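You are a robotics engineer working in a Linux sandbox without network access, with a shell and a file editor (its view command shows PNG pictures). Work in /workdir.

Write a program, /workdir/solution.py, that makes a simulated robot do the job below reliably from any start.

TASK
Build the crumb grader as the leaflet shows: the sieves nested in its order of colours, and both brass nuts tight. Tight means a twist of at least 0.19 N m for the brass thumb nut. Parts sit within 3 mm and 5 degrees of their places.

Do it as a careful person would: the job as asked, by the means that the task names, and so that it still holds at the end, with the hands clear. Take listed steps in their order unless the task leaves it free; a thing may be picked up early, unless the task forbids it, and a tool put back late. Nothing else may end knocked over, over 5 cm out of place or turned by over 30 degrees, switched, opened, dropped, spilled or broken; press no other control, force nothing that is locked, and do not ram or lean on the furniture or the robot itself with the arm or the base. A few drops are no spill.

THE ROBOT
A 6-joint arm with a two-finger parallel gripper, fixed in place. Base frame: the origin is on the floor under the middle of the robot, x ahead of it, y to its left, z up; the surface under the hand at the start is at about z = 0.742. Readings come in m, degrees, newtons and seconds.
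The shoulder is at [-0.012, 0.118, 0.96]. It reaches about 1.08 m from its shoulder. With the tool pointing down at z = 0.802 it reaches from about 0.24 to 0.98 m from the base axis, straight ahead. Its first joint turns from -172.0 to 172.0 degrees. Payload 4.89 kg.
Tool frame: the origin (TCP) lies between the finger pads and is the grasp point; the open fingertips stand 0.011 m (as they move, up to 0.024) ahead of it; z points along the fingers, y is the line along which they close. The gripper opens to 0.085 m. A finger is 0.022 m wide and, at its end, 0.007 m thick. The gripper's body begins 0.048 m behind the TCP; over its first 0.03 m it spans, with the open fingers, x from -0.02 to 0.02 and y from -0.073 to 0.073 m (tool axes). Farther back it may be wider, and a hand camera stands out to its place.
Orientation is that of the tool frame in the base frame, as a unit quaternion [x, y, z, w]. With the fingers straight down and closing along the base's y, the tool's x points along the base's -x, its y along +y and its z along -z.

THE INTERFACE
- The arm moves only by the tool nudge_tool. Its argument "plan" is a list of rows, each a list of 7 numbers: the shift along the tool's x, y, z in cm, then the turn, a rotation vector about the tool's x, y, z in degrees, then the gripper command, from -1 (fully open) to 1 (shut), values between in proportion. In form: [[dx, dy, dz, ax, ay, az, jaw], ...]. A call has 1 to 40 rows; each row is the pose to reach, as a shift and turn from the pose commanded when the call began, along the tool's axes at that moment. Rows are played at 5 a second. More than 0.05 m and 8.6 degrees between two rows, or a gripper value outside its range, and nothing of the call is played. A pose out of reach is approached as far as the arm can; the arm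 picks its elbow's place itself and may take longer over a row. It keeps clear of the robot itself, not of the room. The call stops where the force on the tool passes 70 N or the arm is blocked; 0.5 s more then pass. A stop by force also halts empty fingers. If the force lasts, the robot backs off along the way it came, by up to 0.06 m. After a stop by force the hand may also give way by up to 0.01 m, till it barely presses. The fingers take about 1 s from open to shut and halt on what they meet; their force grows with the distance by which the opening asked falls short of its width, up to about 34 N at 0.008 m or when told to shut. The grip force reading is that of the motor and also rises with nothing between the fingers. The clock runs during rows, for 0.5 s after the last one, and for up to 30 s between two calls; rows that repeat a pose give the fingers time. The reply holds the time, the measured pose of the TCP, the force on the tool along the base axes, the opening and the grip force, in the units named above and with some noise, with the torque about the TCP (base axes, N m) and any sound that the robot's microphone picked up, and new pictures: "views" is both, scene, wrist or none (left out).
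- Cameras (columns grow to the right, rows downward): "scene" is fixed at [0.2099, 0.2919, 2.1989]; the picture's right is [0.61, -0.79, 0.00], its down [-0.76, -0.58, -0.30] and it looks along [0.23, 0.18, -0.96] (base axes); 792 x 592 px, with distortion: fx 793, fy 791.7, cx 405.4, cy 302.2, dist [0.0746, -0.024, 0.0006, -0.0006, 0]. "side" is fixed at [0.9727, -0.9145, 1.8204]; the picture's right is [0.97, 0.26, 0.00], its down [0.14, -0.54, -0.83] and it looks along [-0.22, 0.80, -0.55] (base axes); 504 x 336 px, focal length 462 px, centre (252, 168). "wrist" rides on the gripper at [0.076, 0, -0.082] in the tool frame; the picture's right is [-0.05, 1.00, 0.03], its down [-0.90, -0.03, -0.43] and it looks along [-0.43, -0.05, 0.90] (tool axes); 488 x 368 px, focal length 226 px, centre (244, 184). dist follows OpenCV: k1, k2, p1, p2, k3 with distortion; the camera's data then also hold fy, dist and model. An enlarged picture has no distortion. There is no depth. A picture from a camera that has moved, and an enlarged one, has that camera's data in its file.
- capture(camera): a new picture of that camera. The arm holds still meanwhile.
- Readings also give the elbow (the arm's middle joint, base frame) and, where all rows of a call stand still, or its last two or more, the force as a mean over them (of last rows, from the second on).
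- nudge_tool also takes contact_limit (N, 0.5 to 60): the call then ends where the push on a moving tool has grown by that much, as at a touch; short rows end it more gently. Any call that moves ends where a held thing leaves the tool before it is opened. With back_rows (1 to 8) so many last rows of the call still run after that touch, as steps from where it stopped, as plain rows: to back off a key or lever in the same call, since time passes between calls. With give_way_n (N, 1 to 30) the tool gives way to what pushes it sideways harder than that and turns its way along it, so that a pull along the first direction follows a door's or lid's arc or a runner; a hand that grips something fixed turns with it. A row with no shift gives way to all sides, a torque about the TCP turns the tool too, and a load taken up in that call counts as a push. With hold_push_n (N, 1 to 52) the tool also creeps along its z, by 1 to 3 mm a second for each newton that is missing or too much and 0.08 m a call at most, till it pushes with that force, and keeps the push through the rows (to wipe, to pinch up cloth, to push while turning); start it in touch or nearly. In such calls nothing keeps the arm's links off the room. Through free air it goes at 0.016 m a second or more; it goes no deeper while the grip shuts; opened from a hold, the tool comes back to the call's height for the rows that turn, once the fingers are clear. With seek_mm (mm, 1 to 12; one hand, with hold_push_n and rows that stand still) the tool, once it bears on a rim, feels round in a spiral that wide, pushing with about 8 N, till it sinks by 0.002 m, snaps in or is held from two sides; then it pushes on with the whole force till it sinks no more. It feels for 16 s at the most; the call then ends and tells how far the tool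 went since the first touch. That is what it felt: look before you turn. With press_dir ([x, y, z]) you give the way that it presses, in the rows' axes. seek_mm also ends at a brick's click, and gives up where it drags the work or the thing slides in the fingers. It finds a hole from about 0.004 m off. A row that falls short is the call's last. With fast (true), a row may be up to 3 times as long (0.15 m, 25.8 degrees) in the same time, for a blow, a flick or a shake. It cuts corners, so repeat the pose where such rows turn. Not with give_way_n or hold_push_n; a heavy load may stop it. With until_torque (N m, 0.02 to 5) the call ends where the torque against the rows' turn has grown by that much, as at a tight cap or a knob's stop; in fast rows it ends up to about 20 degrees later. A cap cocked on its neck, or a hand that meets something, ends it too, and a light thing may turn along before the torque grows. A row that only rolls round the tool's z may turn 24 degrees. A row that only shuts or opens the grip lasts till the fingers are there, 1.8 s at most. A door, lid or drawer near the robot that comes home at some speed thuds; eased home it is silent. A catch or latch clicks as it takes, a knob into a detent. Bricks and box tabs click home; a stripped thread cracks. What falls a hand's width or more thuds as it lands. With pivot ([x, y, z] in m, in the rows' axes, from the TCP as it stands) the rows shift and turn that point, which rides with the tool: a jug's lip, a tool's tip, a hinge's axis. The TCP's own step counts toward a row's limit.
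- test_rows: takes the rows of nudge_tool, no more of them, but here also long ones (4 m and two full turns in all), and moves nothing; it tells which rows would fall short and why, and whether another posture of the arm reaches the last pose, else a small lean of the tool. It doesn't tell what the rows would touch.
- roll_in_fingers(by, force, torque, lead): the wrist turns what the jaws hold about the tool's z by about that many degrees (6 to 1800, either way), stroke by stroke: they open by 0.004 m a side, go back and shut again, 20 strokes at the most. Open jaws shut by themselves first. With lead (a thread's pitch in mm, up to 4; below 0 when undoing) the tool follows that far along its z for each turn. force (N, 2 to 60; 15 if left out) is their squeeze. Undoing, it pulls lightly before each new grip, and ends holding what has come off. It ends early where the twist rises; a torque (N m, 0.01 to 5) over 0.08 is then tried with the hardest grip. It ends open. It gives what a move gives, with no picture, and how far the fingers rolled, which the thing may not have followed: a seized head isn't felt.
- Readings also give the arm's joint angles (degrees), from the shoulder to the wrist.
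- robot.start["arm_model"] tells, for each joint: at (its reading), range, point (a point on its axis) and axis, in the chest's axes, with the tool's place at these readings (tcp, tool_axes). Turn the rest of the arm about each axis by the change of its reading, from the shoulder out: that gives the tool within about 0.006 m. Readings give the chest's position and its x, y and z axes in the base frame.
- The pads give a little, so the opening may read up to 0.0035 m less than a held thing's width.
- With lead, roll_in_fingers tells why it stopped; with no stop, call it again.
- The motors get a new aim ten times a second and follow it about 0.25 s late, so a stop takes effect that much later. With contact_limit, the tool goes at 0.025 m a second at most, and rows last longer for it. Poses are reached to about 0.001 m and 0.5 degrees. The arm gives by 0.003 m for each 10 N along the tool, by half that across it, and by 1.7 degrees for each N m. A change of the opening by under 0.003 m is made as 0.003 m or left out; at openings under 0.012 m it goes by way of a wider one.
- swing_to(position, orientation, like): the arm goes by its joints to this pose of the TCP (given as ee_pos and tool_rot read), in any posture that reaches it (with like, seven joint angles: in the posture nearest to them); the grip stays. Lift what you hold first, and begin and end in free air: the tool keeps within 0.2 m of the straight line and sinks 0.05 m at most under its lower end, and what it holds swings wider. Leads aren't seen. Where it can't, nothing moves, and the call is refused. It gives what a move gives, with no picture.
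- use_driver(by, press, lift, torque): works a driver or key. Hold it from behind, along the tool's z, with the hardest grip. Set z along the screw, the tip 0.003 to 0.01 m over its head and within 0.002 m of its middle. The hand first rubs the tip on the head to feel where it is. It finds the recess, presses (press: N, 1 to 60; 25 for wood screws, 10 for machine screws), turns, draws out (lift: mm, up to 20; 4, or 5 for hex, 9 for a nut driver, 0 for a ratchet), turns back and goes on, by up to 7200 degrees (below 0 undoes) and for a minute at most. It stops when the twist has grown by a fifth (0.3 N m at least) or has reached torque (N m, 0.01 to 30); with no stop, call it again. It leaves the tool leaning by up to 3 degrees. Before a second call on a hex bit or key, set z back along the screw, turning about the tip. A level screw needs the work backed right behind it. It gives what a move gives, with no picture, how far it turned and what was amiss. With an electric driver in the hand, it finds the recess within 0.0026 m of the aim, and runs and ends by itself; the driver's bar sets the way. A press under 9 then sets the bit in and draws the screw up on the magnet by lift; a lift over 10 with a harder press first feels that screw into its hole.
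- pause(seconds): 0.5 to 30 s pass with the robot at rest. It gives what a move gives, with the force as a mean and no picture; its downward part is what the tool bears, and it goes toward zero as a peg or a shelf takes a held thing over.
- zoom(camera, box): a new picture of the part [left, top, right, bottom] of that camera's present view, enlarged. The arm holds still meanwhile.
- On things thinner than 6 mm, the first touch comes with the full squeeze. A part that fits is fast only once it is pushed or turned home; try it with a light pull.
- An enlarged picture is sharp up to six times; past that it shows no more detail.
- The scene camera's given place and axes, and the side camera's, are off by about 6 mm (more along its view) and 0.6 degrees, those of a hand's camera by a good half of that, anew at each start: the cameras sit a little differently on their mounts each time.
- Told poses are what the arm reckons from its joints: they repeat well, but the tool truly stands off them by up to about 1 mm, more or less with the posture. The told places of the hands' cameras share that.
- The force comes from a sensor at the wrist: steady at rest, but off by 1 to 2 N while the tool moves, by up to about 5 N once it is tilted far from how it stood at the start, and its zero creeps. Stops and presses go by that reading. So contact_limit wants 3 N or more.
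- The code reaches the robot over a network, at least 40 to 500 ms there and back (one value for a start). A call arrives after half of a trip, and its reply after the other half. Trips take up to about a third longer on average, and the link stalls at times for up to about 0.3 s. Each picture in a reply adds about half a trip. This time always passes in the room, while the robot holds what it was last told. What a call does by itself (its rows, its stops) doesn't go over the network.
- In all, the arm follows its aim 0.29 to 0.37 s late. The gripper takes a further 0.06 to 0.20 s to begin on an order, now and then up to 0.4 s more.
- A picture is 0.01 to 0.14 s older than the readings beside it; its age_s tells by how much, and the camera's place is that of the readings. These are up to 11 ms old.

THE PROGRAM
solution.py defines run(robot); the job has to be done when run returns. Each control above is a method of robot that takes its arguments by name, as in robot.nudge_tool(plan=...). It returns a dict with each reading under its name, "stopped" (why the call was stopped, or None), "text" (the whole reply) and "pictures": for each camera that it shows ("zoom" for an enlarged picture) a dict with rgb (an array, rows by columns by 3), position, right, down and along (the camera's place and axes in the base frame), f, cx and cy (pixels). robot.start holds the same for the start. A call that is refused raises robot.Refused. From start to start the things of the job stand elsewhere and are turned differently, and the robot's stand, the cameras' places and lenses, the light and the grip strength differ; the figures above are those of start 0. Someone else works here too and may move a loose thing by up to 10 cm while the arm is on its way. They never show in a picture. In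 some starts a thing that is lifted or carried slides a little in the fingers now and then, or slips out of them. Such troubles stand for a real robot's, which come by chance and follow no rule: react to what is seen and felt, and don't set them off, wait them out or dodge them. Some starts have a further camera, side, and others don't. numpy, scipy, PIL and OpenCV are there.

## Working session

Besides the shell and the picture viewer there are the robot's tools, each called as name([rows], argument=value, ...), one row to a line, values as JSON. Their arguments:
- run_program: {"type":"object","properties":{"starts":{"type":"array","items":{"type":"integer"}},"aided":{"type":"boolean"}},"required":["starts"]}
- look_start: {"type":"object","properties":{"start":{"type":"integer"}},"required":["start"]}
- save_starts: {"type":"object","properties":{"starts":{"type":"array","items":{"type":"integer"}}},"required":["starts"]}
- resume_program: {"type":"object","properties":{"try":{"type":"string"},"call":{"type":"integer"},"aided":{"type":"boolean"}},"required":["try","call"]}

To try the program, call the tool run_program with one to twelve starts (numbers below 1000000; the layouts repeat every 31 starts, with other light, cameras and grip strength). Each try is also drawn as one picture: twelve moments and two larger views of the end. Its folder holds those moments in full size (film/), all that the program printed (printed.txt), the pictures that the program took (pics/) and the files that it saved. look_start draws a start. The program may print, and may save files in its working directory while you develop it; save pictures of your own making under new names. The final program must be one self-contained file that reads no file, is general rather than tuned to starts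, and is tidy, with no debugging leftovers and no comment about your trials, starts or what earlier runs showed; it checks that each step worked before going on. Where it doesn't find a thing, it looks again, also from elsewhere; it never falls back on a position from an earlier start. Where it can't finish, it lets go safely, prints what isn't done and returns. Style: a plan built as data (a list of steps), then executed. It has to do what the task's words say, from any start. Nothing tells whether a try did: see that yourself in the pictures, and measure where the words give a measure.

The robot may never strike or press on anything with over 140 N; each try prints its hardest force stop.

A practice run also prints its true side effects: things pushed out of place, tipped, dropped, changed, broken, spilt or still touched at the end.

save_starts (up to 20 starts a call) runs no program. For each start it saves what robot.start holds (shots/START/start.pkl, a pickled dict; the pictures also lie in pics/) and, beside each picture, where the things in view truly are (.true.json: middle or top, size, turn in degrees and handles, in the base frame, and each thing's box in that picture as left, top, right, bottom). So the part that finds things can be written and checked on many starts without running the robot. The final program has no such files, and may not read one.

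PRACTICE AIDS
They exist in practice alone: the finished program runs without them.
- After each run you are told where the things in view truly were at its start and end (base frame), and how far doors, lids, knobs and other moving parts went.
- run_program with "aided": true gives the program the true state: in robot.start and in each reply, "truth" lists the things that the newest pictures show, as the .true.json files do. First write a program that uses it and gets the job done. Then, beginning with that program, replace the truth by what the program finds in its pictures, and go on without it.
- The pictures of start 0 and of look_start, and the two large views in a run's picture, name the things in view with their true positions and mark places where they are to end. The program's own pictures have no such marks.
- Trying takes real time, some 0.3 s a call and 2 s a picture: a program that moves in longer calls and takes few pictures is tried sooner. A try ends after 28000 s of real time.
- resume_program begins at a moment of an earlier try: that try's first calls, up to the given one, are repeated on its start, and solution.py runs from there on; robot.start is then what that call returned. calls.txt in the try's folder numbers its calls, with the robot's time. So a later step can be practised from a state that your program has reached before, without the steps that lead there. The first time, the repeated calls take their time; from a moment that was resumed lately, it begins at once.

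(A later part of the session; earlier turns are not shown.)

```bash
    play = np.array([0.008, 0.0015, 0.008, 10, 15, 0.01])
''')
s=s.replace('''                for turn in range(0, 360, 15) for side in (1, -1)]
''','''                for turn in range(0, 360, 15) for side in (1, -1)]

    def squared(self, grip):
        pinch = frame((0, 0, fingertip(self.width) - 0.008))
        return pinch @ frame(turn=(-np.degrees(np.arcsin(grip[1, 2])), 0, 0)) @ inverse(pinch) @ grip
''')
s=s.replace('''    yaws = range(0, 180, 3)
''','''    yaws, turns = range(0, 180, 3), (0, 180)
    play = np.array([0.012, 0.001, 0.005, 6, 15, 4])
''')
s=s.replace('''for yaw in (0, 180) for skew in (0, 18, -18)]
''','''for yaw in (0, 180) for skew in (0, 18, -18)]

    def held_well(self, grip):
        return angle_between(grip[:3, 2], -UP) < 10 and abs(grip[0, 3]) < 0.035
''')
s=s.replace('''        return inside > 0.7 and outside < 0.35
''','''        return inside > 0.7 and outside < 0.35

    def held_well(self, grip):
        return angle_between(grip[:3, 2], -UP) < 3 and norm(grip[:2, 3]) < 0.0015
''')
open('/workdir/src/30_shapes.py','w').write(s)
s=open('/workdir/src/00_head.py').read()
s=s.replace("UP = np.array([0.0, 0.0, 1.0])\n","UP = np.array([0.0, 0.0, 1.0])\nTABLE_HEIGHT = 0.742  # as the task gives it; measured before anything is touched\nLIFT = 0.045\n").replace("dataclass, field","dataclass")
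open('/workdir/src/00_head.py','w').write(s)
E
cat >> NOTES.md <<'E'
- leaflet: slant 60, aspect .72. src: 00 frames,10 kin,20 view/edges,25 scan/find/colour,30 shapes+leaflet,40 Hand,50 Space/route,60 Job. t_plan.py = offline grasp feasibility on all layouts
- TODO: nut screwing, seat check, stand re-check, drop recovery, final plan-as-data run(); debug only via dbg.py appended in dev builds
E
cat > t_plan.py <<'E'
from dev import *
from truth import *
import sys,time,os
class R: pass
def mkjob(s):
    r=R(); r.start=start(s); j=Job(r); T=things(s); st=[t for t in T if t['name']=='sieve stand'][0]; z0=st['foot_top_z'][0]; sc=st['size'][0]/.19
    P=lambda t:frame((*t['centre'][:2],z0),(0,0,t['yaw']))
    j.table=j.middle[2]=z0; j.stand=Thing('stand',Stand(sc),P(st),0)
    f=f'/tmp/leaf{s}.pkl'
    if not os.path.exists(f):
        j.overview=[View(start(k)['pictures']['scene']) for k in allstarts() if k%31==s][:2]; j.locate_leaflet(.008); pickle.dump((j.leaflet.shape.width,j.leaflet.pose),open(f,'wb'))
    w,p=pickle.load(open(f,'rb')); j.leaflet=Thing('l',Leaflet(w),p,.008)
    for name,sh in [('bottom pan',Ring(sc,'grey'))]+[(c+' sieve',Ring(sc,c)) for c in list(HUES)[::-1]]+[('sieve lid',Lid(sc)),('clamp bar',Bar(sc)),('brass thumb nut',Nut(sc))]:
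        for i,t in enumerate(t for t in T if t['name']==name): j.parts[name+str(i)]=Thing(name,sh,P(t))
    j.ground=[p.place for p in j.parts.values()]
    return j
if __name__=='__main__':
  for s in map(int,sys.argv[1:]):
    j=mkjob(s); out=[]; t0=time.time()
    for p in j.parts.values():
        try:
            g=j.best_grasp(p); sl=angle_between(g[:3,2],-UP); room=j.space(p.shape.gap,p).room_at(g); G=inverse(g)@p.pose
            if sl>1 or room<.006 or isinstance(p.shape,Bar) and abs(G[0,3])>.03: out.append('%s lean%.0f tip%.0f room%.0f q6 %.0f'%(p.name[:9],np.degrees(np.arcsin(g[2,0])),np.degrees(np.arcsin(g[2,1])),room*1000,j.hand.arm.joints(g)[5])+(' off%.0f skew%.0f'%(G[0,3]*1000,np.degrees(np.arcsin(G[1,0]))) if isinstance(p.shape,Bar) else '')+(' ctrz %.0f'%(1000*((g@p.shape.squared(G))[2,3]-j.table)) if isinstance(p.shape,Ring) else ''))
        except Trouble as e: out.append('!!'+str(e))
        p.pose=None
    print(s,' | '.join(out),'%.0fs'%(time.time()-t0),flush=True)
E
export OPENBLAS_NUM_THREADS=1; python3 t_plan.py $(seq 0 14) > /tmp/a.txt 2>&1 & python3 t_plan.py $(seq 15 30) >/tmp/b.txt 2>&1; wait; cat /tmp/a.txt /tmp/b.txt
```

```text
0 blue siev lean0 tip16 room16 q6 90 ctrz 14 1s
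1 brass thu lean-15 tip0 room8 q6 -74 1s
2 bottom pa lean0 tip8 room36 q6 45 ctrz 7 1s
3 clamp bar lean0 tip11 room34 q6 93 off0 skew-0 1s
4 sieve lid lean-15 tip0 room46 q6 -3 | clamp bar lean0 tip0 room33 q6 -42 off-66 skew-0 1s
5 green sie lean0 tip-8 room42 q6 -54 ctrz 7 | red sieve lean0 tip-8 room32 q6 -92 ctrz 7 | brass thu lean-36 tip0 room32 q6 -26 1s
6  1s
7 green sie lean0 tip24 room27 q6 68 ctrz 21 | clamp bar lean0 tip-11 room33 q6 -50 off-48 skew0 | brass thu lean-8 tip0 room40 q6 28 1s
8 bottom pa lean0 tip-8 room42 q6 -56 ctrz 7 | clamp bar lean0 tip11 room34 q6 54 off-68 skew-18 1s
9  1s
10  1s
11  1s
12 clamp bar lean0 tip6 room35 q6 48 off-24 skew-0 1s
13 clamp bar lean15 tip11 room26 q6 121 off20 skew21 | brass thu lean0 tip0 room0 q6 64 1s
14 brass thu lean-8 tip0 room40 q6 12 1s
15 bottom pa lean0 tip8 room42 q6 77 ctrz 7 | green sie lean0 tip16 room29 q6 65 ctrz 14 1s
16  1s
17 clamp bar lean0 tip11 room34 q6 80 off-67 skew-18 1s
18 clamp bar lean0 tip11 room34 q6 102 off25 skew0 1s
19 brass thu lean-22 tip0 room38 q6 -12 1s
20  1s
21 clamp bar lean0 tip6 room35 q6 39 off-68 skew-0 | brass thu lean-8 tip0 room40 q6 54 1s
22  1s
23 clamp bar lean0 tip0 room37 q6 -5 off-67 skew0 1s
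24 clamp bar lean0 tip0 room37 q6 -12 off-67 skew0 1s
25 clamp bar lean0 tip6 room35 q6 103 off25 skew0 1s
26 red sieve lean0 tip-24 room12 q6 -90 ctrz 21 | !!the sieve lid can't be reached | !!the clamp bar can't be reached 2s
27 sieve lid lean-8 tip0 room26 q6 53 1s
28 clamp bar lean0 tip6 room35 q6 58 off0 skew0 | brass thu lean-22 tip0 room9 q6 -100 1s
29 yellow si lean0 tip8 room33 q6 58 ctrz 7 1s
30 clamp bar lean15 tip11 room17 q6 140 off-24 skew-3 | brass thu lean-15 tip0 room39 q6 4 1s
```

```bash
cd /workdir && ls && wc -l src/*.py && cat src/00_head.py src/10_kin.py
```

```text
base.py
dev.py
ex.py
mont.py
pics
runs
shots
solution.py
src
start0
t_col.py
t_grip.py
t_kin.py
t_leaf.py
t_leaf0.py
t_parts.py
t_plan.py
t_scene.py
t_stand.py
t_stand2.py
truth.py
v
   82 src/00_head.py
   61 src/10_kin.py
  238 src/20_view.py
  113 src/25_search.py
  247 src/30_shapes.py
  146 src/40_hand.py
  107 src/50_route.py
  410 src/60_job.py
 1404 total
"""Builds the crumb grader: pan, four sieves in the leaflet's order, lid, clamp bar and two tight nuts."""
import copy
import heapq
import itertools
from dataclasses import dataclass

import cv2
import numpy as np
from scipy.optimize import least_squares
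from scipy.spatial.transform import Rotation

UP = np.array([0.0, 0.0, 1.0])
TABLE_HEIGHT = 0.742  # as the task gives it; measured before anything is touched
LIFT = 0.045


class Trouble(Exception):
    """A step did not work out."""


# ---------------------------------------------------------------- frames (4 x 4 matrices)

def frame(place=(0, 0, 0), turn=(0, 0, 0)):
    """The frame at a place, turned by a rotation vector in degrees."""
    out = np.eye(4)
    out[:3, :3] = cv2.Rodrigues(np.radians(np.asarray(turn, float)))[0]
    out[:3, 3] = place
    return out


def inverse(pose):
    out = np.eye(4)
    out[:3, :3] = pose[:3, :3].T
    out[:3, 3] = -pose[:3, :3].T @ pose[:3, 3]
    return out


def carry(pose, points):
    """Points given in a frame (or in each of a stack of frames), in that frame's parent."""
    origin = pose[:3, 3] if pose.ndim == 2 else pose[:, None, :3, 3]
    return np.asarray(points, float) @ np.swapaxes(pose[..., :3, :3], -1, -2) + origin


def shifted(pose, by):
    out = pose.copy()
    out[:3, 3] += by
    return out


def turn_of(pose):
    return Rotation.from_matrix(pose[:3, :3]).as_rotvec(degrees=True)


def norm(vector):
    return np.linalg.norm(vector, axis=-1)


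def unit(vector):
    return vector / np.maximum(norm(vector), 1e-12)[..., None]


def heading(vector):
    return np.degrees(np.arctan2(vector[1], vector[0]))


def angle_between(a, b):
    return np.degrees(np.arccos(np.clip(unit(a) @ unit(b), -1, 1)))


def pointing_down(place, yaw, lean=0.0, tip=0.0):
    """A tool pose with x toward the heading yaw, then leant about its y and tipped about its x."""
    return frame(place, (0, 0, yaw)) @ frame(turn=(180, 0, 0)) @ frame(turn=(0, lean, 0)) @ frame(turn=(tip, 0, 0))


def between(start, end, step=0.02, swing=6.0):
    """Poses on the straight way from start (left out) to end."""
    change = inverse(start) @ end
    shift, turn = change[:3, 3], turn_of(change)
    count = int(max(1, np.ceil(norm(shift) / step), np.ceil(norm(turn) / swing)))
    return [start @ frame(shift * k / count, turn * k / count) for k in range(1, count + 1)]


# ---------------------------------------------------------------- the arm's kinematics

class Arm:
    """Closed-form kinematics, elbow up. Joints: base, shoulder, elbow, three of the wrist (degrees)."""

    def __init__(self, start):
        model = start["arm_model"]
        base, shoulder, _, elbow, wrist, cross, flange = np.array(model["point"])
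        sideways = np.array(model["axis"][1])
        self.base = base + start["chest position"]
        self.shoulder_side = (shoulder - base) @ sideways
        self.elbow_side = (elbow - base) @ sideways
        self.tool_side = (cross - base) @ sideways
        self.upper = norm(elbow - base - self.elbow_side * sideways)
        self.fore = norm(wrist - elbow)
        self.ahead = abs((flange - cross) @ model["axis"][5])
        self.hand = (model["tcp"] - cross) @ model["axis"][6]
        self.limits = np.delete(np.array(model["range"]), 2, axis=0) + [4, -4]
        self.limits[2] = 14, 148
        self.limits[4] = 35, 145

    def joints(self, pose):
        """The joint angles for a tool pose, or None where it is out of reach."""
        centre = pose[:3, 3] - self.hand * pose[:3, 2] - self.base
        radius = norm(centre[:2])
        if radius < 0.27:
            return None
        swing = np.arctan2(centre[1], centre[0]) - np.arcsin(self.tool_side / radius)
        plane = np.array([[np.cos(swing), np.sin(swing), 0], [-np.sin(swing), np.cos(swing), 0], UP])
        x, y, z = (plane @ pose[:3, :3]).T
        link = unit(np.array([-z[2], 0, z[0]]))
        out, _, high = plane @ centre - self.ahead * link
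        bend = (out ** 2 + high ** 2 - self.upper ** 2 - self.fore ** 2) / (2 * self.upper * self.fore)
        if abs(bend) > 1:
            return None
        elbow = np.arccos(bend)
        shoulder = np.arctan2(out, high) - np.arctan2(self.fore * np.sin(elbow), self.upper + self.fore * bend)
        pitch = np.arctan2(-link[2], link[0])
        angles = np.degrees([swing, shoulder, elbow, shoulder + elbow - pitch,
                             np.arccos(np.clip(z[1], -1, 1)), np.arctan2(y @ link, -x @ link)])
        return angles if np.all((angles > self.limits[:, 0]) & (angles < self.limits[:, 1])) else None

    def chain(self, angles):
        """The tool pose and the corners of the arm's links for these joint angles."""
        swing, shoulder, elbow, wrist, side, roll = np.radians(angles)
        out, across = np.array([np.cos(swing), np.sin(swing), 0]), np.array([-np.sin(swing), np.cos(swing), 0])
        pitch = shoulder + elbow - wrist
        upper = self.base + self.upper * (np.sin(shoulder) * out + np.cos(shoulder) * UP)
        fore = upper + self.fore * (np.sin(shoulder + elbow) * out + np.cos(shoulder + elbow) * UP)
        link = np.cos(pitch) * out - np.sin(pitch) * UP
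        under = -np.sin(pitch) * out - np.cos(pitch) * UP
        z = np.sin(side) * under + np.cos(side) * across
        y = np.sin(side) * across - np.cos(side) * under
        centre = fore + self.tool_side * across + self.ahead * link
        pose = np.eye(4)
        pose[:3] = np.c_[np.sin(roll) * y - np.cos(roll) * link, np.cos(roll) * y + np.sin(roll) * link,
                         z, centre + self.hand * z]
        return pose, [upper + self.shoulder_side * across, upper + self.elbow_side * across,
                      fore + self.elbow_side * across, fore + self.tool_side * across, centre]
```

```bash
cd /workdir && cat src/20_view.py src/25_search.py
```

```text
# ---------------------------------------------------------------- pictures, and fitting shapes to their edges

def camera_pose(picture):
    pose = np.eye(4)
    left, _, right = np.linalg.svd(np.c_[picture["right"], picture["down"], picture["along"]])
    pose[:3] = np.c_[left @ right, picture["position"]]
    return pose


def sample(image, pixels):
    """Bilinear values of an image at an array of (column, row) pairs."""
    flat = np.asarray(pixels, np.float32).reshape(-1, 2)
    padded = np.pad(flat, ((0, -len(flat) % 512 or 512), (0, 0))).reshape(-1, 512, 2)
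    values = cv2.remap(image, padded, None, cv2.INTER_LINEAR, borderMode=cv2.BORDER_REPLICATE)
    return values.reshape(-1, *image.shape[2:])[:len(flat)].reshape(*np.shape(pixels)[:-1], *image.shape[2:])


class View:
    """A picture with its camera. Screens are (pose, solids) pairs that hide what lies behind them."""

    def __init__(self, picture, screens=()):
        self.rgb = picture["rgb"]
        self.pose = camera_pose(picture)
        self.focal = np.array([picture["f"], picture.get("fy", picture["f"])])
        self.centre = np.array([picture["cx"], picture["cy"]]) - 0.5
        self.distortion = picture.get("dist")
        self.size = np.array(self.rgb.shape[1::-1])
        self.screens = list(screens)
        self.tone = cv2.GaussianBlur(np.log(self.rgb.astype(np.float32) + 60), (0, 0), 0.7)

    @property
    def eye(self):
        return self.pose[:3, 3]

    def distort(self, flat):
        if self.distortion is None:
            return flat
        k1, k2, p1, p2, k3 = self.distortion
        x, y = flat[..., 0], flat[..., 1]
        r = np.minimum(x * x + y * y, 1.6)
        skew = np.stack([2 * p1 * x * y + p2 * (r + 2 * x * x), p1 * (r + 2 * y * y) + 2 * p2 * x * y], -1)
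        return flat * (1 + r * (k1 + r * (k2 + r * k3)))[..., None] + skew

    def project(self, points):
        local = (points - self.eye) @ self.pose[:3, :3]
        return self.distort(local[..., :2] / np.maximum(local[..., 2:], 1e-3)) * self.focal + self.centre

    def rays(self, pixels):
        seen = flat = (np.asarray(pixels, float) - self.centre) / self.focal
        for _ in range(8):
            flat = flat + seen - self.distort(flat)
        return unit(flat @ self.pose[:3, :2].T + self.pose[:3, 2])

    def at_height(self, pixels, height):
        rays = self.rays(pixels)
        return self.eye + rays * (height - self.eye[2]) / np.minimum(rays[..., 2:], -0.05)

    def shows(self, points, border=2):
        pixels = self.project(points)
        shown = np.all((pixels > border) & (pixels < self.size - 1 - border), axis=-1)
        for pose, solids in self.screens:
            back = inverse(pose)
            shown &= ~hidden(solids, carry(back, points), carry(back, self.eye))
        return shown

    def pixel_size(self, point):
        return (point - self.eye) @ self.pose[:3, 2] / self.focal[0]


@dataclass
class Tube:
    """An upright cylinder, hollow up to the radius inner."""
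    outer: float
    low: float
    high: float
    inner: float = 0.0
    x: float = 0.0

    def crosses(self, points, way):
        rise = np.where(abs(way[..., 2]) < 1e-9, 1e-9, way[..., 2])
        ends = (self.low - points[..., 2]) / rise, (self.high - points[..., 2]) / rise
        first, last = np.maximum(np.minimum(*ends), 0), np.minimum(np.maximum(*ends), 1)
        flat, run = points[..., :2] - [self.x, 0], way[..., :2]
        nearest = np.clip(-np.sum(flat * run, -1) / np.maximum(np.sum(run * run, -1), 1e-12), first, last)
        near, entry, leave = (norm(flat + run * t[..., None]) for t in (nearest, first, last))
        return (first < last) & (near < self.outer) & (np.maximum(entry, leave) > self.inner)

    def distance(self, points):
        radius = np.hypot(points[..., 0] - self.x, points[..., 1])
        side = np.maximum(radius - self.outer, self.inner - radius) if self.inner else radius - self.outer
        over = np.maximum(points[..., 2] - self.high, self.low - points[..., 2])
        return np.hypot(np.maximum(side, 0), np.maximum(over, 0)) + np.minimum(np.maximum(side, over), 0)


@dataclass
class Box:
    low: tuple
    high: tuple

    def crosses(self, points, way):
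        way = np.where(abs(way) < 1e-9, 1e-9, way)
        ends = (self.low - points) / way, (self.high - points) / way
        return np.maximum(np.minimum(*ends).max(-1), 0) < np.minimum(np.maximum(*ends).min(-1), 1)

    def distance(self, points):
        over = np.maximum(self.low - points, points - self.high)
        return norm(np.maximum(over, 0)) + np.minimum(over.max(-1), 0)


def rod(start, end, radius):
    """A cylinder round the line between two points and a radius beyond each, as a (pose, solids) pair."""
    axis = unit(end - start)
    across = unit(np.cross(axis, np.eye(3)[np.argmin(abs(axis))]))
    pose = np.eye(4)
    pose[:3] = np.c_[across, np.cross(axis, across), axis, start]
    return pose, [Tube(radius, -radius, norm(end - start) + radius)]


def hidden(solids, points, eye):
    way = eye - points
    out = np.zeros(points.shape[:-1], bool)
    for solid in solids:
        out |= solid.crosses(points, way)
    return out


# An edge sample is a row: place (3), direction (3), outward side (3), shade, weight. Shade is +1 where the
# outward side looks lighter, -1 where it looks darker and 0 where either may be.

def edge_rows(places, directions, outward, shade=0, weight=1.0):
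    rows = np.empty((len(places), 11))
    rows[:, :3], rows[:, 3:6], rows[:, 6:9], rows[:, 9], rows[:, 10] = places, directions, outward, shade, weight
    return rows


def in_outline(rows, eye, face):
    """Those samples of the edge of a top (face +1) or bottom (face -1) that lie on the thing's outline."""
    way = eye - rows[:, :3]
    return rows[(np.sum(way * rows[:, 6:9], 1) > 0) != (way[:, 2] * face > 0)]


def circle(radius, height, x=0.0, hole=False, count=72, **look):
    turn = (np.arange(count) + 0.5) * 2 * np.pi / count
    spoke = np.c_[np.cos(turn), np.sin(turn), 0 * turn]
    return edge_rows(spoke * radius + [x, 0, height], np.cross(UP, spoke), -spoke if hole else spoke, **look)


def rectangle(half_length, half_width, height, spacing=0.005, **look):
    sides = []
    for sign, (half, off, along, across) in itertools.product(
            (1, -1), ((half_length, half_width, *np.eye(3)[:2]), (half_width, half_length, *np.eye(3)[1::-1]))):
        steps = np.linspace(0.003 - half, half - 0.003, int(2 * round(half, 2) / spacing))
        sides.append(edge_rows(steps[:, None] * along + sign * off * across + height * UP, along, sign * across, **look))
    return np.vstack(sides)


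def flanks(radius, low, high, eye, x=0.0, count=10, **look):
    """The two outline sides of an upright cylinder."""
    way = eye[:2] - [x, 0]
    spread = np.arccos(radius / max(norm(way), radius))
    sides = []
    for turn in np.arctan2(way[1], way[0]) + np.array([spread, -spread]):
        spoke = np.array([np.cos(turn), np.sin(turn), 0])
        places = spoke * radius + [x, 0, 0] + np.linspace(low, high, count)[:, None] * UP
        sides.append(edge_rows(places, UP, spoke, **look))
    return np.vstack(sides)[:2 * count if norm(way) > 2 * radius else 0]


def visible_edges(view, shape, pose):
    """The edge samples of a shape that the view shows. The pose may hold a scale."""
    eye = np.linalg.solve(pose, np.r_[view.eye, 1])[:3]
    rows = shape.edges(eye)
    clear = rows[:, :3] + 0.0003 * rows[:, 6:9] + 0.0006 * unit(eye - rows[:, :3])
    return rows[~hidden(shape.solids, clear, eye) & view.shows(carry(pose, rows[:, :3]))]


def edge_pixels(view, rows, pose):
    """Where edge samples fall in the view, and their normals there, toward the outward side."""
    pixels, along, outward = (view.project(carry(pose, rows[:, :3] + 1e-4 * step))
                              for step in (0, rows[:, 3:6], rows[:, 6:9]))
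    normals = unit(along - pixels)[..., ::-1] * [1, -1]
    return pixels, normals * np.where(np.sum(normals * (outward - pixels), -1, keepdims=True) < 0, -1, 1)


def edge_strength(change, shade):
    """How strong a change of colour is as an edge of the given shade."""
    return norm(change) * (change.sum(-1) * shade >= 0)


def find_edges(view, rows, pose, reach):
    """For each sample the strongest near edge along its normal: pixel, normal and weight (0 for none)."""
    pixels, normals = edge_pixels(view, rows, pose)
    offsets = np.arange(-np.ceil(reach) - 1.5, np.ceil(reach) + 1.6, 0.5)
    line = pixels[:, None] + offsets[:, None] * normals[:, None]
    beside = (normals[:, ::-1] * [1, -1])[:, None]
    tones = sum(sample(view.tone, line + step * beside) for step in (-1.5, 0, 1.5)) / 3
    strength = edge_strength(tones[:, 2:] - tones[:, :-2], rows[:, 9:10])
    before, middle, after = strength[:, :-2], strength[:, 1:-1], strength[:, 2:]
    peaks = np.where((middle >= before) & (middle >= after), middle, 0)
    best = np.argmax(np.minimum(peaks, 0.06 + 0.2 * peaks) * np.exp(-1.5 * (offsets[2:-2] / reach) ** 2), axis=1)
    before, middle, after = (values[np.arange(len(rows)), best] for values in (before, peaks, after))
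    offset = offsets[2:-2][best] + np.clip(0.25 * (after - before) / np.maximum(2 * middle - before - after, 1e-6), -0.3, 0.3)
    return pixels + offset[:, None] * normals, normals, np.clip((middle - 0.012) / 0.03, 0, 1) * rows[:, 10]


def fit_edges(views, shape, arrange, values, leeway, reaches=(6, 4, 2.5, 2)):
    """Changes the values, by about their leeway at most, till the shape's edges lie on those in the views.

    arrange(values) gives the shape's pose for each view. Returns the values and the share of edges that fit.
    """
    first = values = np.array(values, float)
    share = 0.0
    for reach in reaches:
        found = []
        for view, pose in zip(views, arrange(values)):
            rows = visible_edges(view, shape, pose)
            found.append((view, rows, *find_edges(view, rows, pose, reach)))
        expected = sum(rows[:, 10].sum() for _, rows, *_ in found)
        if expected < 10:
            return values, 0.0
        weights = np.concatenate([entry[-1] for entry in found])

        def misses(trial):
            return np.concatenate([np.sum((view.project(carry(pose, rows[:, :3])) - pixels) * normals, 1)
                                   for (view, rows, pixels, normals, _), pose in zip(found, arrange(trial))])

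        steps = 1e-3 * np.array(leeway, float)
        miss = misses(values)
        slopes = np.array([(misses(values + step) - miss) * 1e3 for step in np.diag(steps)]).T
        for softness in reach * np.array([1, 0.5, 0.25, 0.25]):
            trust = slopes.T * (weights / (1 + (miss / softness) ** 2))
            values = values - leeway * np.linalg.solve(trust @ slopes + np.eye(len(values)),
                                                       trust @ miss + (values - first) / leeway)
            miss = misses(values)
        share = np.sum(weights * (abs(miss) < 1.2)) / expected
    return values, share


def best_pose(view, shape, pose, trials, blur):
    """Of the trial poses round a pose, the one with most of the view's edges under the shape's own."""
    rows = visible_edges(view, shape, pose)
    if len(rows) < 10:
        return pose
    blur = max(blur / view.pixel_size(carry(pose, rows[:, :3].mean(0))), 0.7)
    tone = cv2.GaussianBlur(view.tone, (0, 0), blur)
    scores = []
    for batch in np.array_split(np.array(trials), 1 + len(trials) // 500):
        pixels, normals = edge_pixels(view, rows, batch)
        across, along = (sample(tone, pixels + blur * way) - sample(tone, pixels - blur * way)
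                         for way in (normals, normals[..., ::-1] * [1, -1]))
        strength = np.maximum(edge_strength(across, rows[:, 9]) - norm(along), 0)
        scores.extend(strength / (strength + 0.06) @ rows[:, 10])
    return trials[int(np.argmax(scores))]


def spread(half, step):
    return np.arange(-round(half / step), round(half / step) + 1) * step


def scan(view, shape, centre, half, count):
    """Level poses, within half of the centre, where the view has edges like the shape's outline; best first."""
    cell, outline = shape.cell, shape.outline
    margin = int(norm(outline[:, :2]).max() / cell) + 2
    steps = spread(half + margin * cell, cell)
    grid = np.stack([*np.meshgrid(steps, steps), np.full((len(steps),) * 2, outline[0, 2])], -1) + centre
    blur = 0.35 * cell / max(view.pixel_size(centre), 1e-4)
    top = sample(cv2.GaussianBlur(view.tone, (0, 0), blur), view.project(grid))
    shown = cv2.resize(view.shows(grid[::3, ::3]).astype(np.float32), top.shape[:2]) > 0.99
    by_x, by_y = (cv2.Sobel(top, -1, *order, scale=0.25) for order in ((1, 0), (0, 1)))
    changes = [by_x * float(np.cos(turn)) + by_y * float(np.sin(turn)) for turn in np.arange(12) * np.pi / 12]
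    sizes = [np.sqrt(cv2.transform(change * change, np.ones((1, 3)))) for change in changes]
    evidence = {}
    for way, change in enumerate(changes):
        strength = np.maximum(sizes[way] - 1.5 * sizes[way - 6] - 0.015, 0)
        lighter = cv2.transform(change, np.ones((1, 3)))
        for shade in {sign * value for value in outline[:, 9] for sign in (1, -1)}:
            votes = cv2.dilate(strength / (strength + 0.08) * (lighter * shade >= 0), np.ones((3, 3)))
            evidence[way, shade] = np.where(shown, votes, np.float32(0.2))
    side = len(steps) - 2 * margin
    best, best_yaw = np.zeros((side, side), np.float32), np.zeros((side, side))
    for yaw in shape.yaws:
        turned = frame(turn=(0, 0, yaw))
        score = np.zeros_like(best)
        for place, outward, shade in zip(carry(turned, outline[:, :3]), carry(turned, outline[:, 6:9]), outline[:, 9]):
            flip, way = divmod(round(heading(outward) / 15) % 24, 12)
            column, row = np.round(place[:2] / cell).astype(int) + margin
            score += evidence[way, -shade if flip else shade][row:row + side, column:column + side]
        best_yaw[score > best] = yaw
        best = np.maximum(best, score)
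    best = cv2.GaussianBlur(best, (0, 0), 0.8) / len(outline)
    poses = []
    while len(poses) < count and best.max() > 0.22:
        row, column = np.unravel_index(np.argmax(best), best.shape)
        poses.append(frame(centre + [steps[column + margin], steps[row + margin], 0], (0, 0, best_yaw[row, column])))
        cv2.circle(best, (int(column), int(row)), max(margin // 3, 4), 0, -1)
    return poses


def fit_level(view, shape, pose):
    """Refines the place and heading of a thing that stands level; also gives the share of edges that fit."""
    step = max(0.0007, 0.7 * view.pixel_size(pose[:3, 3]))
    shifts, turns = spread(6 * step, step), (spread(3, 1) if len(shape.yaws) > 1 else [0])
    trials = [pose @ frame((x, y, 0), (0, 0, turn)) for x in shifts for y in shifts for turn in turns]
    pose = best_pose(view, shape, pose, trials, 0.6 * step)

    def arrange(values):
        return [pose @ frame((*values[:2], 0), (0, 0, values[2]))]

    values, share = fit_edges([view], shape, arrange, [0, 0, 0], [0.003, 0.003, 2], (3, 2, 2))
    return arrange(values)[0], share


def find(view, shape, centre, half, count=3):
    """The poses at which the view shows such a thing standing on the level of the centre; best first."""
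    fits = [fit_level(view, shape, pose) for pose in scan(view, shape, np.asarray(centre), half, count)]
    poses = []
    for pose, share in sorted(fits, key=lambda fit: -fit[1]):
        whole = view.shows(carry(pose, shape.outline[:, :3])).mean() > 0.55
        new = all(norm(pose[:3, 3] - other[:3, 3]) > shape.radius for other in poses)
        if share > 0.66 and whole and new and shape.looks_right(view, pose):
            poses.append(pose)
    return poses


HUES = {"red": 2, "yellow": 44, "green": 132, "blue": 219}


def colours_at(view, points):
    """The name of the colour at each point that the view shows; "grey" where it is pale."""
    every = view.rgb[::4, ::4].reshape(-1, 3) + 8.0
    tints = every / every.mean(1, keepdims=True)
    plain = tints[np.ptp(tints, axis=1) < 0.35]
    cast = np.median(plain, axis=0) if len(plain) > 50 else 1
    rgb = (sample(view.rgb, view.project(points)) + 8.0) / cast
    hue, saturation, _ = cv2.cvtColor(rgb[None].astype(np.float32), cv2.COLOR_RGB2HSV)[0].T
    off = abs((hue[:, None] - list(HUES.values()) + 180) % 360 - 180)
    names = np.where((saturation > 0.22) & (off.min(1) < 40), np.array(list(HUES))[off.argmin(1)], "grey")
    return names[view.shows(points)]


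def colour_share(view, pose, rows, colour):
    names = colours_at(view, carry(pose, rows[:, :3]))
    return np.sum(names == colour) / max(len(names), 1)


def lightness(view, pose, rows):
    points = carry(pose, rows[:, :3])
    tones = sample(view.tone, view.project(points))[view.shows(points)]
    return np.median(tones.mean(1)) if len(tones) else np.nan
```

```bash
cd /workdir && cat src/30_shapes.py
```

```text
# ---------------------------------------------------------------- the things
# Each has its origin under its middle. Sizes are in mm at scale 1; the scale is measured on the stand.

class Stand:
    cell, yaws = 0.002, range(0, 180, 4)

    def __init__(self, scale):
        self.mm = mm = scale / 1000
        self.radius, self.plate, self.height = 115 * mm, 18 * mm, 166.5 * mm
        self.posts = 70 * mm, -70 * mm
        self.solids = [Box((-94.5 * mm, -64.5 * mm, 0), (94.5 * mm, 64.5 * mm, 17.5 * mm)),
                       Tube(54 * mm, 0, 23.5 * mm, 50 * mm)] + [Tube(4 * mm, 0, 165.5 * mm, x=x) for x in self.posts]
        self.outline = np.vstack([circle(54.5 * mm, 20 * mm, count=20, shade=1),
                                  circle(49 * mm, 20 * mm, hole=True, count=20, shade=1),
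                                  rectangle(95 * mm, 65 * mm, 20 * mm, 0.02, shade=-1)])

    def edges(self, eye):
        mm = self.mm
        rows = [in_outline(circle(radius * mm, height * mm, hole=hole, shade=1), eye, face)
                for radius, hole in ((54.35, False), (49.7, True)) for height, face in ((23.8, 1), (18, -1))]
        rows.append(in_outline(rectangle(94.75 * mm, 64.65 * mm, 17.5 * mm, shade=-1, weight=0.5), eye, 1))
        for x in self.posts:
            rows += [flanks(3.95 * mm, 32 * mm, 150 * mm, eye, x, count=16, weight=0.6),
                     circle(3 * mm, self.height, x, count=16)]
        return np.vstack(rows)

    def looks_right(self, view, pose):
        ring, plate = (lightness(view, pose, circle(radius * self.mm, 22 * self.mm)) for radius in (52, 35))
        return plate > ring + 0.35


class Leaflet:
    """A sheet that leans back over a flat foot; its origin is under the middle of its lower edge."""
    cell, yaws = 0.006, range(0, 360, 3)
    SLANT, ASPECT = 60.1, 0.72
    STEP_PANELS = ((0.67, 0.08, 0.76, 0.19), (0.91, 0.08, 0.99, 0.19), (0.19, 0.37, 0.28, 0.48), (0.43, 0.37, 0.52, 0.48))
    STACK_PANEL = (0.415, 0.785, 0.46, 0.92)

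    def __init__(self, width):
        self.width = width
        self.sheet = frame((0, 0, 0.003), (self.SLANT, 0, 0))
        self.solids = []
        self.outline = edge_rows(np.linspace(-0.47, 0.47, 24)[:, None] * [width, 0, 0], [1, 0, 0], [0, -1, 0], -1)

    def edges(self, eye):
        rows = rectangle(self.width / 2, self.width * self.ASPECT / 2, 0, 0.012, shade=-1)
        rows[:, 1] += self.width * self.ASPECT / 2
        rows[:, :9] = (rows[:, :9].reshape(-1, 3) @ self.sheet[:3, :3].T).reshape(-1, 9)
        rows[:, :3] += self.sheet[:3, 3]
        return rows

    def panel(self, left, top, right, bottom, count=60):
        """A grid of points on the sheet, row by row; the bounds are shares of its width and height."""
        across, down = (axis.ravel() for axis in np.meshgrid(np.linspace(left, right, count), np.linspace(top, bottom, count)))
        return carry(self.sheet, np.c_[across - 0.5, (1 - down) * self.ASPECT, 0 * down] * self.width)

    def bodies(self, pose):
        width = self.width
        return [(pose @ self.sheet, [Box((-width / 2, 0, -0.004), (width / 2, self.ASPECT * width, 0))]),
                (pose, [Box((-width / 2, 0, 0), (width / 2, 0.46 * width, 0.004)),
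                        Box((-0.33 * width, 0.24 * width, 0), (0.33 * width, 0.44 * width, 0.44 * width))])]


class Part:
    """What the loose parts share.

    width: across the grip. gap: the opening for taking it. floor: how low the fingertips go on it.
    entry: how far it sinks into its seat. hull: balls (x, y, z, radius) that wrap it.
    turns: the headings that it may have in its seat. play: how far it may shift and turn in the fingers.
    """
    cell, yaws, turns = 0.002, (0,), range(0, 360, 10)
    play = np.array([0.008, 0.001, 0.008, 2, 20, 0.01])

    def squared(self, grip):
        """Its pose in the tool frame once the pads have shut on it and turned it flat against them."""
        return grip

    def held_well(self, grip):
        return angle_between(grip[:3, 2], -UP) < 17

    def holds(self):
        """Where it can be pinched: (cost, place, heading of the tool's x, tip angles)."""
        return [(0, (0, 0, (self.floor + self.height) / 2), yaw, (0,)) for yaw in range(0, 360, 15)]


def balls(rows, radius):
    return np.c_[rows[:, :3], np.full(len(rows), radius)]


class Ring(Part):
    """A sieve or, in grey, the bottom pan. It is wider than the jaws open, so it is taken by its wall."""
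    play = np.array([0.008, 0.0015, 0.008, 10, 15, 0.01])

    def __init__(self, scale, colour):
        self.mm = mm = scale / 1000
        self.colour = colour
        self.radius, self.height, self.entry = 51.5 * mm, 30.6 * mm, 7 * mm
        self.width, self.gap, self.floor = 0.002, 0.022, 13 * mm
        self.solids = [Tube(50.5 * mm, 7.5 * mm, self.height, 49.5 * mm), Tube(47 * mm, 0, 7 * mm)]
        self.outline = circle(51 * mm, self.height, count=32)
        self.hull = np.vstack([balls(circle(46 * mm, height * mm, count=28), 6 * mm) for height in (6, 25)]
                              + [balls(circle(22 * mm, 12 * mm, count=6), 12 * mm)])

    def edges(self, eye):
        mm = self.mm
        ledge = (9 if self.colour == "grey" else 7.3) * mm
        return np.vstack([circle(51.4 * mm, self.height), circle(49.2 * mm, self.height, hole=True),
                          circle(45.8 * mm, ledge, hole=True, weight=0.5),
                          in_outline(circle(51.2 * mm, 7.4 * mm, weight=0.5), eye, -1)])

    def looks_right(self, view, pose):
        wall = np.vstack([circle(50 * self.mm, height * self.mm) for height in (22, 29)])
        knob, round_it = (lightness(view, pose, circle(r * self.mm, z * self.mm)) for r, z in ((5, 22), (32, 10)))
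        return colour_share(view, pose, wall, self.colour) > 0.6 and (self.colour != "grey" or knob > round_it - 0.28)

    def holds(self):
        return [(0, carry(frame(turn=(0, 0, turn)), (50 * self.mm, 0, 22 * self.mm)), turn + 90 * side,
                 side * np.array([0, 8, 16, 24, 30]))
                for turn in range(0, 360, 15) for side in (1, -1)]

    def squared(self, grip):
        pinch = frame((0, 0, fingertip(self.width) - 0.008))
        return pinch @ frame(turn=(-np.degrees(np.arcsin(grip[1, 2])), 0, 0)) @ inverse(pinch) @ grip


class Lid(Part):
    def __init__(self, scale):
        self.mm = mm = scale / 1000
        self.radius, self.height, self.entry, self.top = 51.5 * mm, 32.1 * mm, 7 * mm, 10.1 * mm
        self.width, self.gap, self.floor = 20.5 * mm, 0.04, 14 * mm
        self.solids = [Tube(50.5 * mm, 0, self.top), Tube(10 * mm, 0, 30.5 * mm)]
        self.outline = circle(51 * mm, self.top, count=32)
        self.hull = np.vstack([balls(circle(r * mm, 6 * mm, count=count), 6 * mm) for r, count in ((46, 28), (25, 8))])

    def edges(self, eye):
        mm = self.mm
        return np.vstack([circle(50.6 * mm, self.top), circle(8.5 * mm, self.height, count=24, weight=0.5),
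                          in_outline(circle(10.3 * mm, self.top, count=24, shade=1), eye, -1),
                          flanks(10.3 * mm, 12 * mm, 29 * mm, eye, count=8, shade=1)])

    def looks_right(self, view, pose):
        disc = circle(32 * self.mm, self.top)
        knob = lightness(view, pose, circle(5 * self.mm, 22 * self.mm))
        return knob < lightness(view, pose, disc) - 0.28 and colour_share(view, pose, self.outline, "grey") > 0.4


class Bar(Part):
    yaws, turns = range(0, 180, 3), (0, 180)
    play = np.array([0.012, 0.001, 0.005, 6, 15, 4])

    def __init__(self, scale):
        self.mm = mm = scale / 1000
        self.radius, self.height, self.entry = 87 * mm, 10 * mm, 22 * mm
        self.width, self.gap, self.floor = 38 * mm, 0.056, 0.002
        self.solids = [Box((-85 * mm, -19 * mm, 0), (85 * mm, 19 * mm, self.height))]
        self.outline = np.vstack([rectangle(85 * mm, 19 * mm, self.height, 0.01), circle(12 * mm, self.height, count=10)])
        self.hull = balls(rectangle(80 * mm, 14 * mm, 5 * mm, 0.008), 5.5 * mm)

    def edges(self, eye):
        mm = self.mm
        return np.vstack([rectangle(85 * mm, 19 * mm, self.height, 0.004), circle(12.05 * mm, self.height, count=32),
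                          in_outline(rectangle(85 * mm, 19 * mm, 0, weight=0.4), eye, -1)]
                         + [circle(4.7 * mm, self.height, x * mm, count=16) for x in (70, -70)])

    def looks_right(self, view, pose):
        face, round_it = (rectangle(x * self.mm, y * self.mm, self.height) for x, y in ((58, 14), (98, 34)))
        dark = lightness(view, pose, face) < lightness(view, pose, round_it) + 0.15
        return dark and colour_share(view, pose, face, "grey") > 0.8

    def holds(self):
        return [(abs(along) / 6 + abs(skew), (along * self.mm, 0, 6 * self.mm), yaw + skew, (0, 6, -6, 11, -11))
                for along in (0, 25, -25, 50, -50, 72, -72) for yaw in (0, 180) for skew in (0, 18, -18)]

    def held_well(self, grip):
        return angle_between(grip[:3, 2], -UP) < 10 and abs(grip[0, 3]) < 0.035


class Nut(Part):
    cell = 0.0015

    def __init__(self, scale):
        self.mm = mm = scale / 1000
        self.radius, self.height, self.entry = 14 * mm, 19 * mm, 2 * mm
        self.width, self.gap, self.floor = 27.6 * mm, 0.042, 6 * mm
        self.solids = [Tube(12.8 * mm, 7 * mm, self.height), Tube(8 * mm, 0, 7 * mm)]
        self.outline = circle(13.3 * mm, self.height, count=20)
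        self.hull = np.vstack([balls(circle(8 * mm, 13 * mm, count=8), 6.5 * mm), [0, 0, 8 * mm, 8 * mm]])

    def edges(self, eye):
        mm = self.mm
        return np.vstack([circle(12.8 * mm, self.height), in_outline(circle(13.6 * mm, 7 * mm), eye, -1),
                          flanks(13.85 * mm, 9 * mm, 17 * mm, eye, count=6),
                          in_outline(circle(8 * mm, 0, count=36), eye, -1)])

    def looks_right(self, view, pose):
        inside, outside = (colour_share(view, pose, circle(r * self.mm, 16 * self.mm), "yellow") for r in (8, 24))
        return inside > 0.7 and outside < 0.35

    def held_well(self, grip):
        return angle_between(grip[:3, 2], -UP) < 3 and norm(grip[:2, 3]) < 0.0015


def leaflet_fits(view, stand_place):
    """What may be a leaflet that faces the stand: (share of its outline that fits, shape, pose)."""
    fits = []
    guess, view = Leaflet(0.42), copy.copy(view)
    print_size = 1 + 2 * int(0.005 / view.pixel_size(stand_place) + 0.5)
    view.tone = cv2.morphologyEx(view.tone, cv2.MORPH_CLOSE, np.ones((print_size, print_size)))
    for pose in scan(view, guess, stand_place, 0.55, 24):
        if carry(inverse(pose), stand_place)[1] < 0:
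            trials = [pose @ frame((x, 0, 0), (0, 0, turn)) @ np.diag([size] * 3 + [1])
                      for x in spread(0.09, 0.006) for turn in spread(3, 1.5) for size in 1 + spread(0.1, 0.02)]
            fits.append(fit_leaflet(view, guess, best_pose(view, guess, pose, trials, 0.004)))
    return fits


def fit_leaflet(view, shape, pose):
    def arrange(values):
        return [pose @ frame((*values[:2], 0), (values[4], 0, values[2])) @ np.diag([1 + values[3]] * 3 + [1])]

    values, share = fit_edges([view], shape, arrange, np.zeros(5), [0.01, 0.01, 2, 0.03, 0.3], (8, 5, 3, 2))
    pose = arrange(values)[0]
    sheet = carry(pose, shape.panel(0, 0, 1, 1, 20))
    before = edge_rows(shape.outline[:, :3] - [0, 0.02, 0], 0, 0)
    light = lightness(view, np.eye(4), sheet) > lightness(view, pose, before) + 0.1
    size = norm(pose[:3, 0])
    return share * light * view.shows(sheet).mean(), Leaflet(shape.width * size), pose @ np.diag([1 / size] * 3 + [1])


def read_order(view, shape, pose):
    """The sieves' colours from the bottom up, where the finished stack and the steps in view agree; else None."""
    points = carry(pose, shape.panel(*shape.STACK_PANEL))
    names, heights = colours_at(view, points), points[view.shows(points), 2]
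    steps = []
    for panel in shape.STEP_PANELS:
        points = carry(pose, shape.panel(*panel))
        seen = colours_at(view, points)
        colour = max(HUES, key=lambda name: np.sum(seen == name))
        steps.append(colour if len(seen) > 0.9 * len(points) and np.sum(seen == colour) > 0.015 * len(points) else None)
    if set(steps) == set(HUES):
        return steps
    if min(np.sum(names == colour) for colour in HUES) < 40:
        return None
    order = sorted(HUES, key=lambda colour: np.median(heights[names == colour]))
    return order if all(step in (None, colour) for step, colour in zip(steps, order)) else None
```

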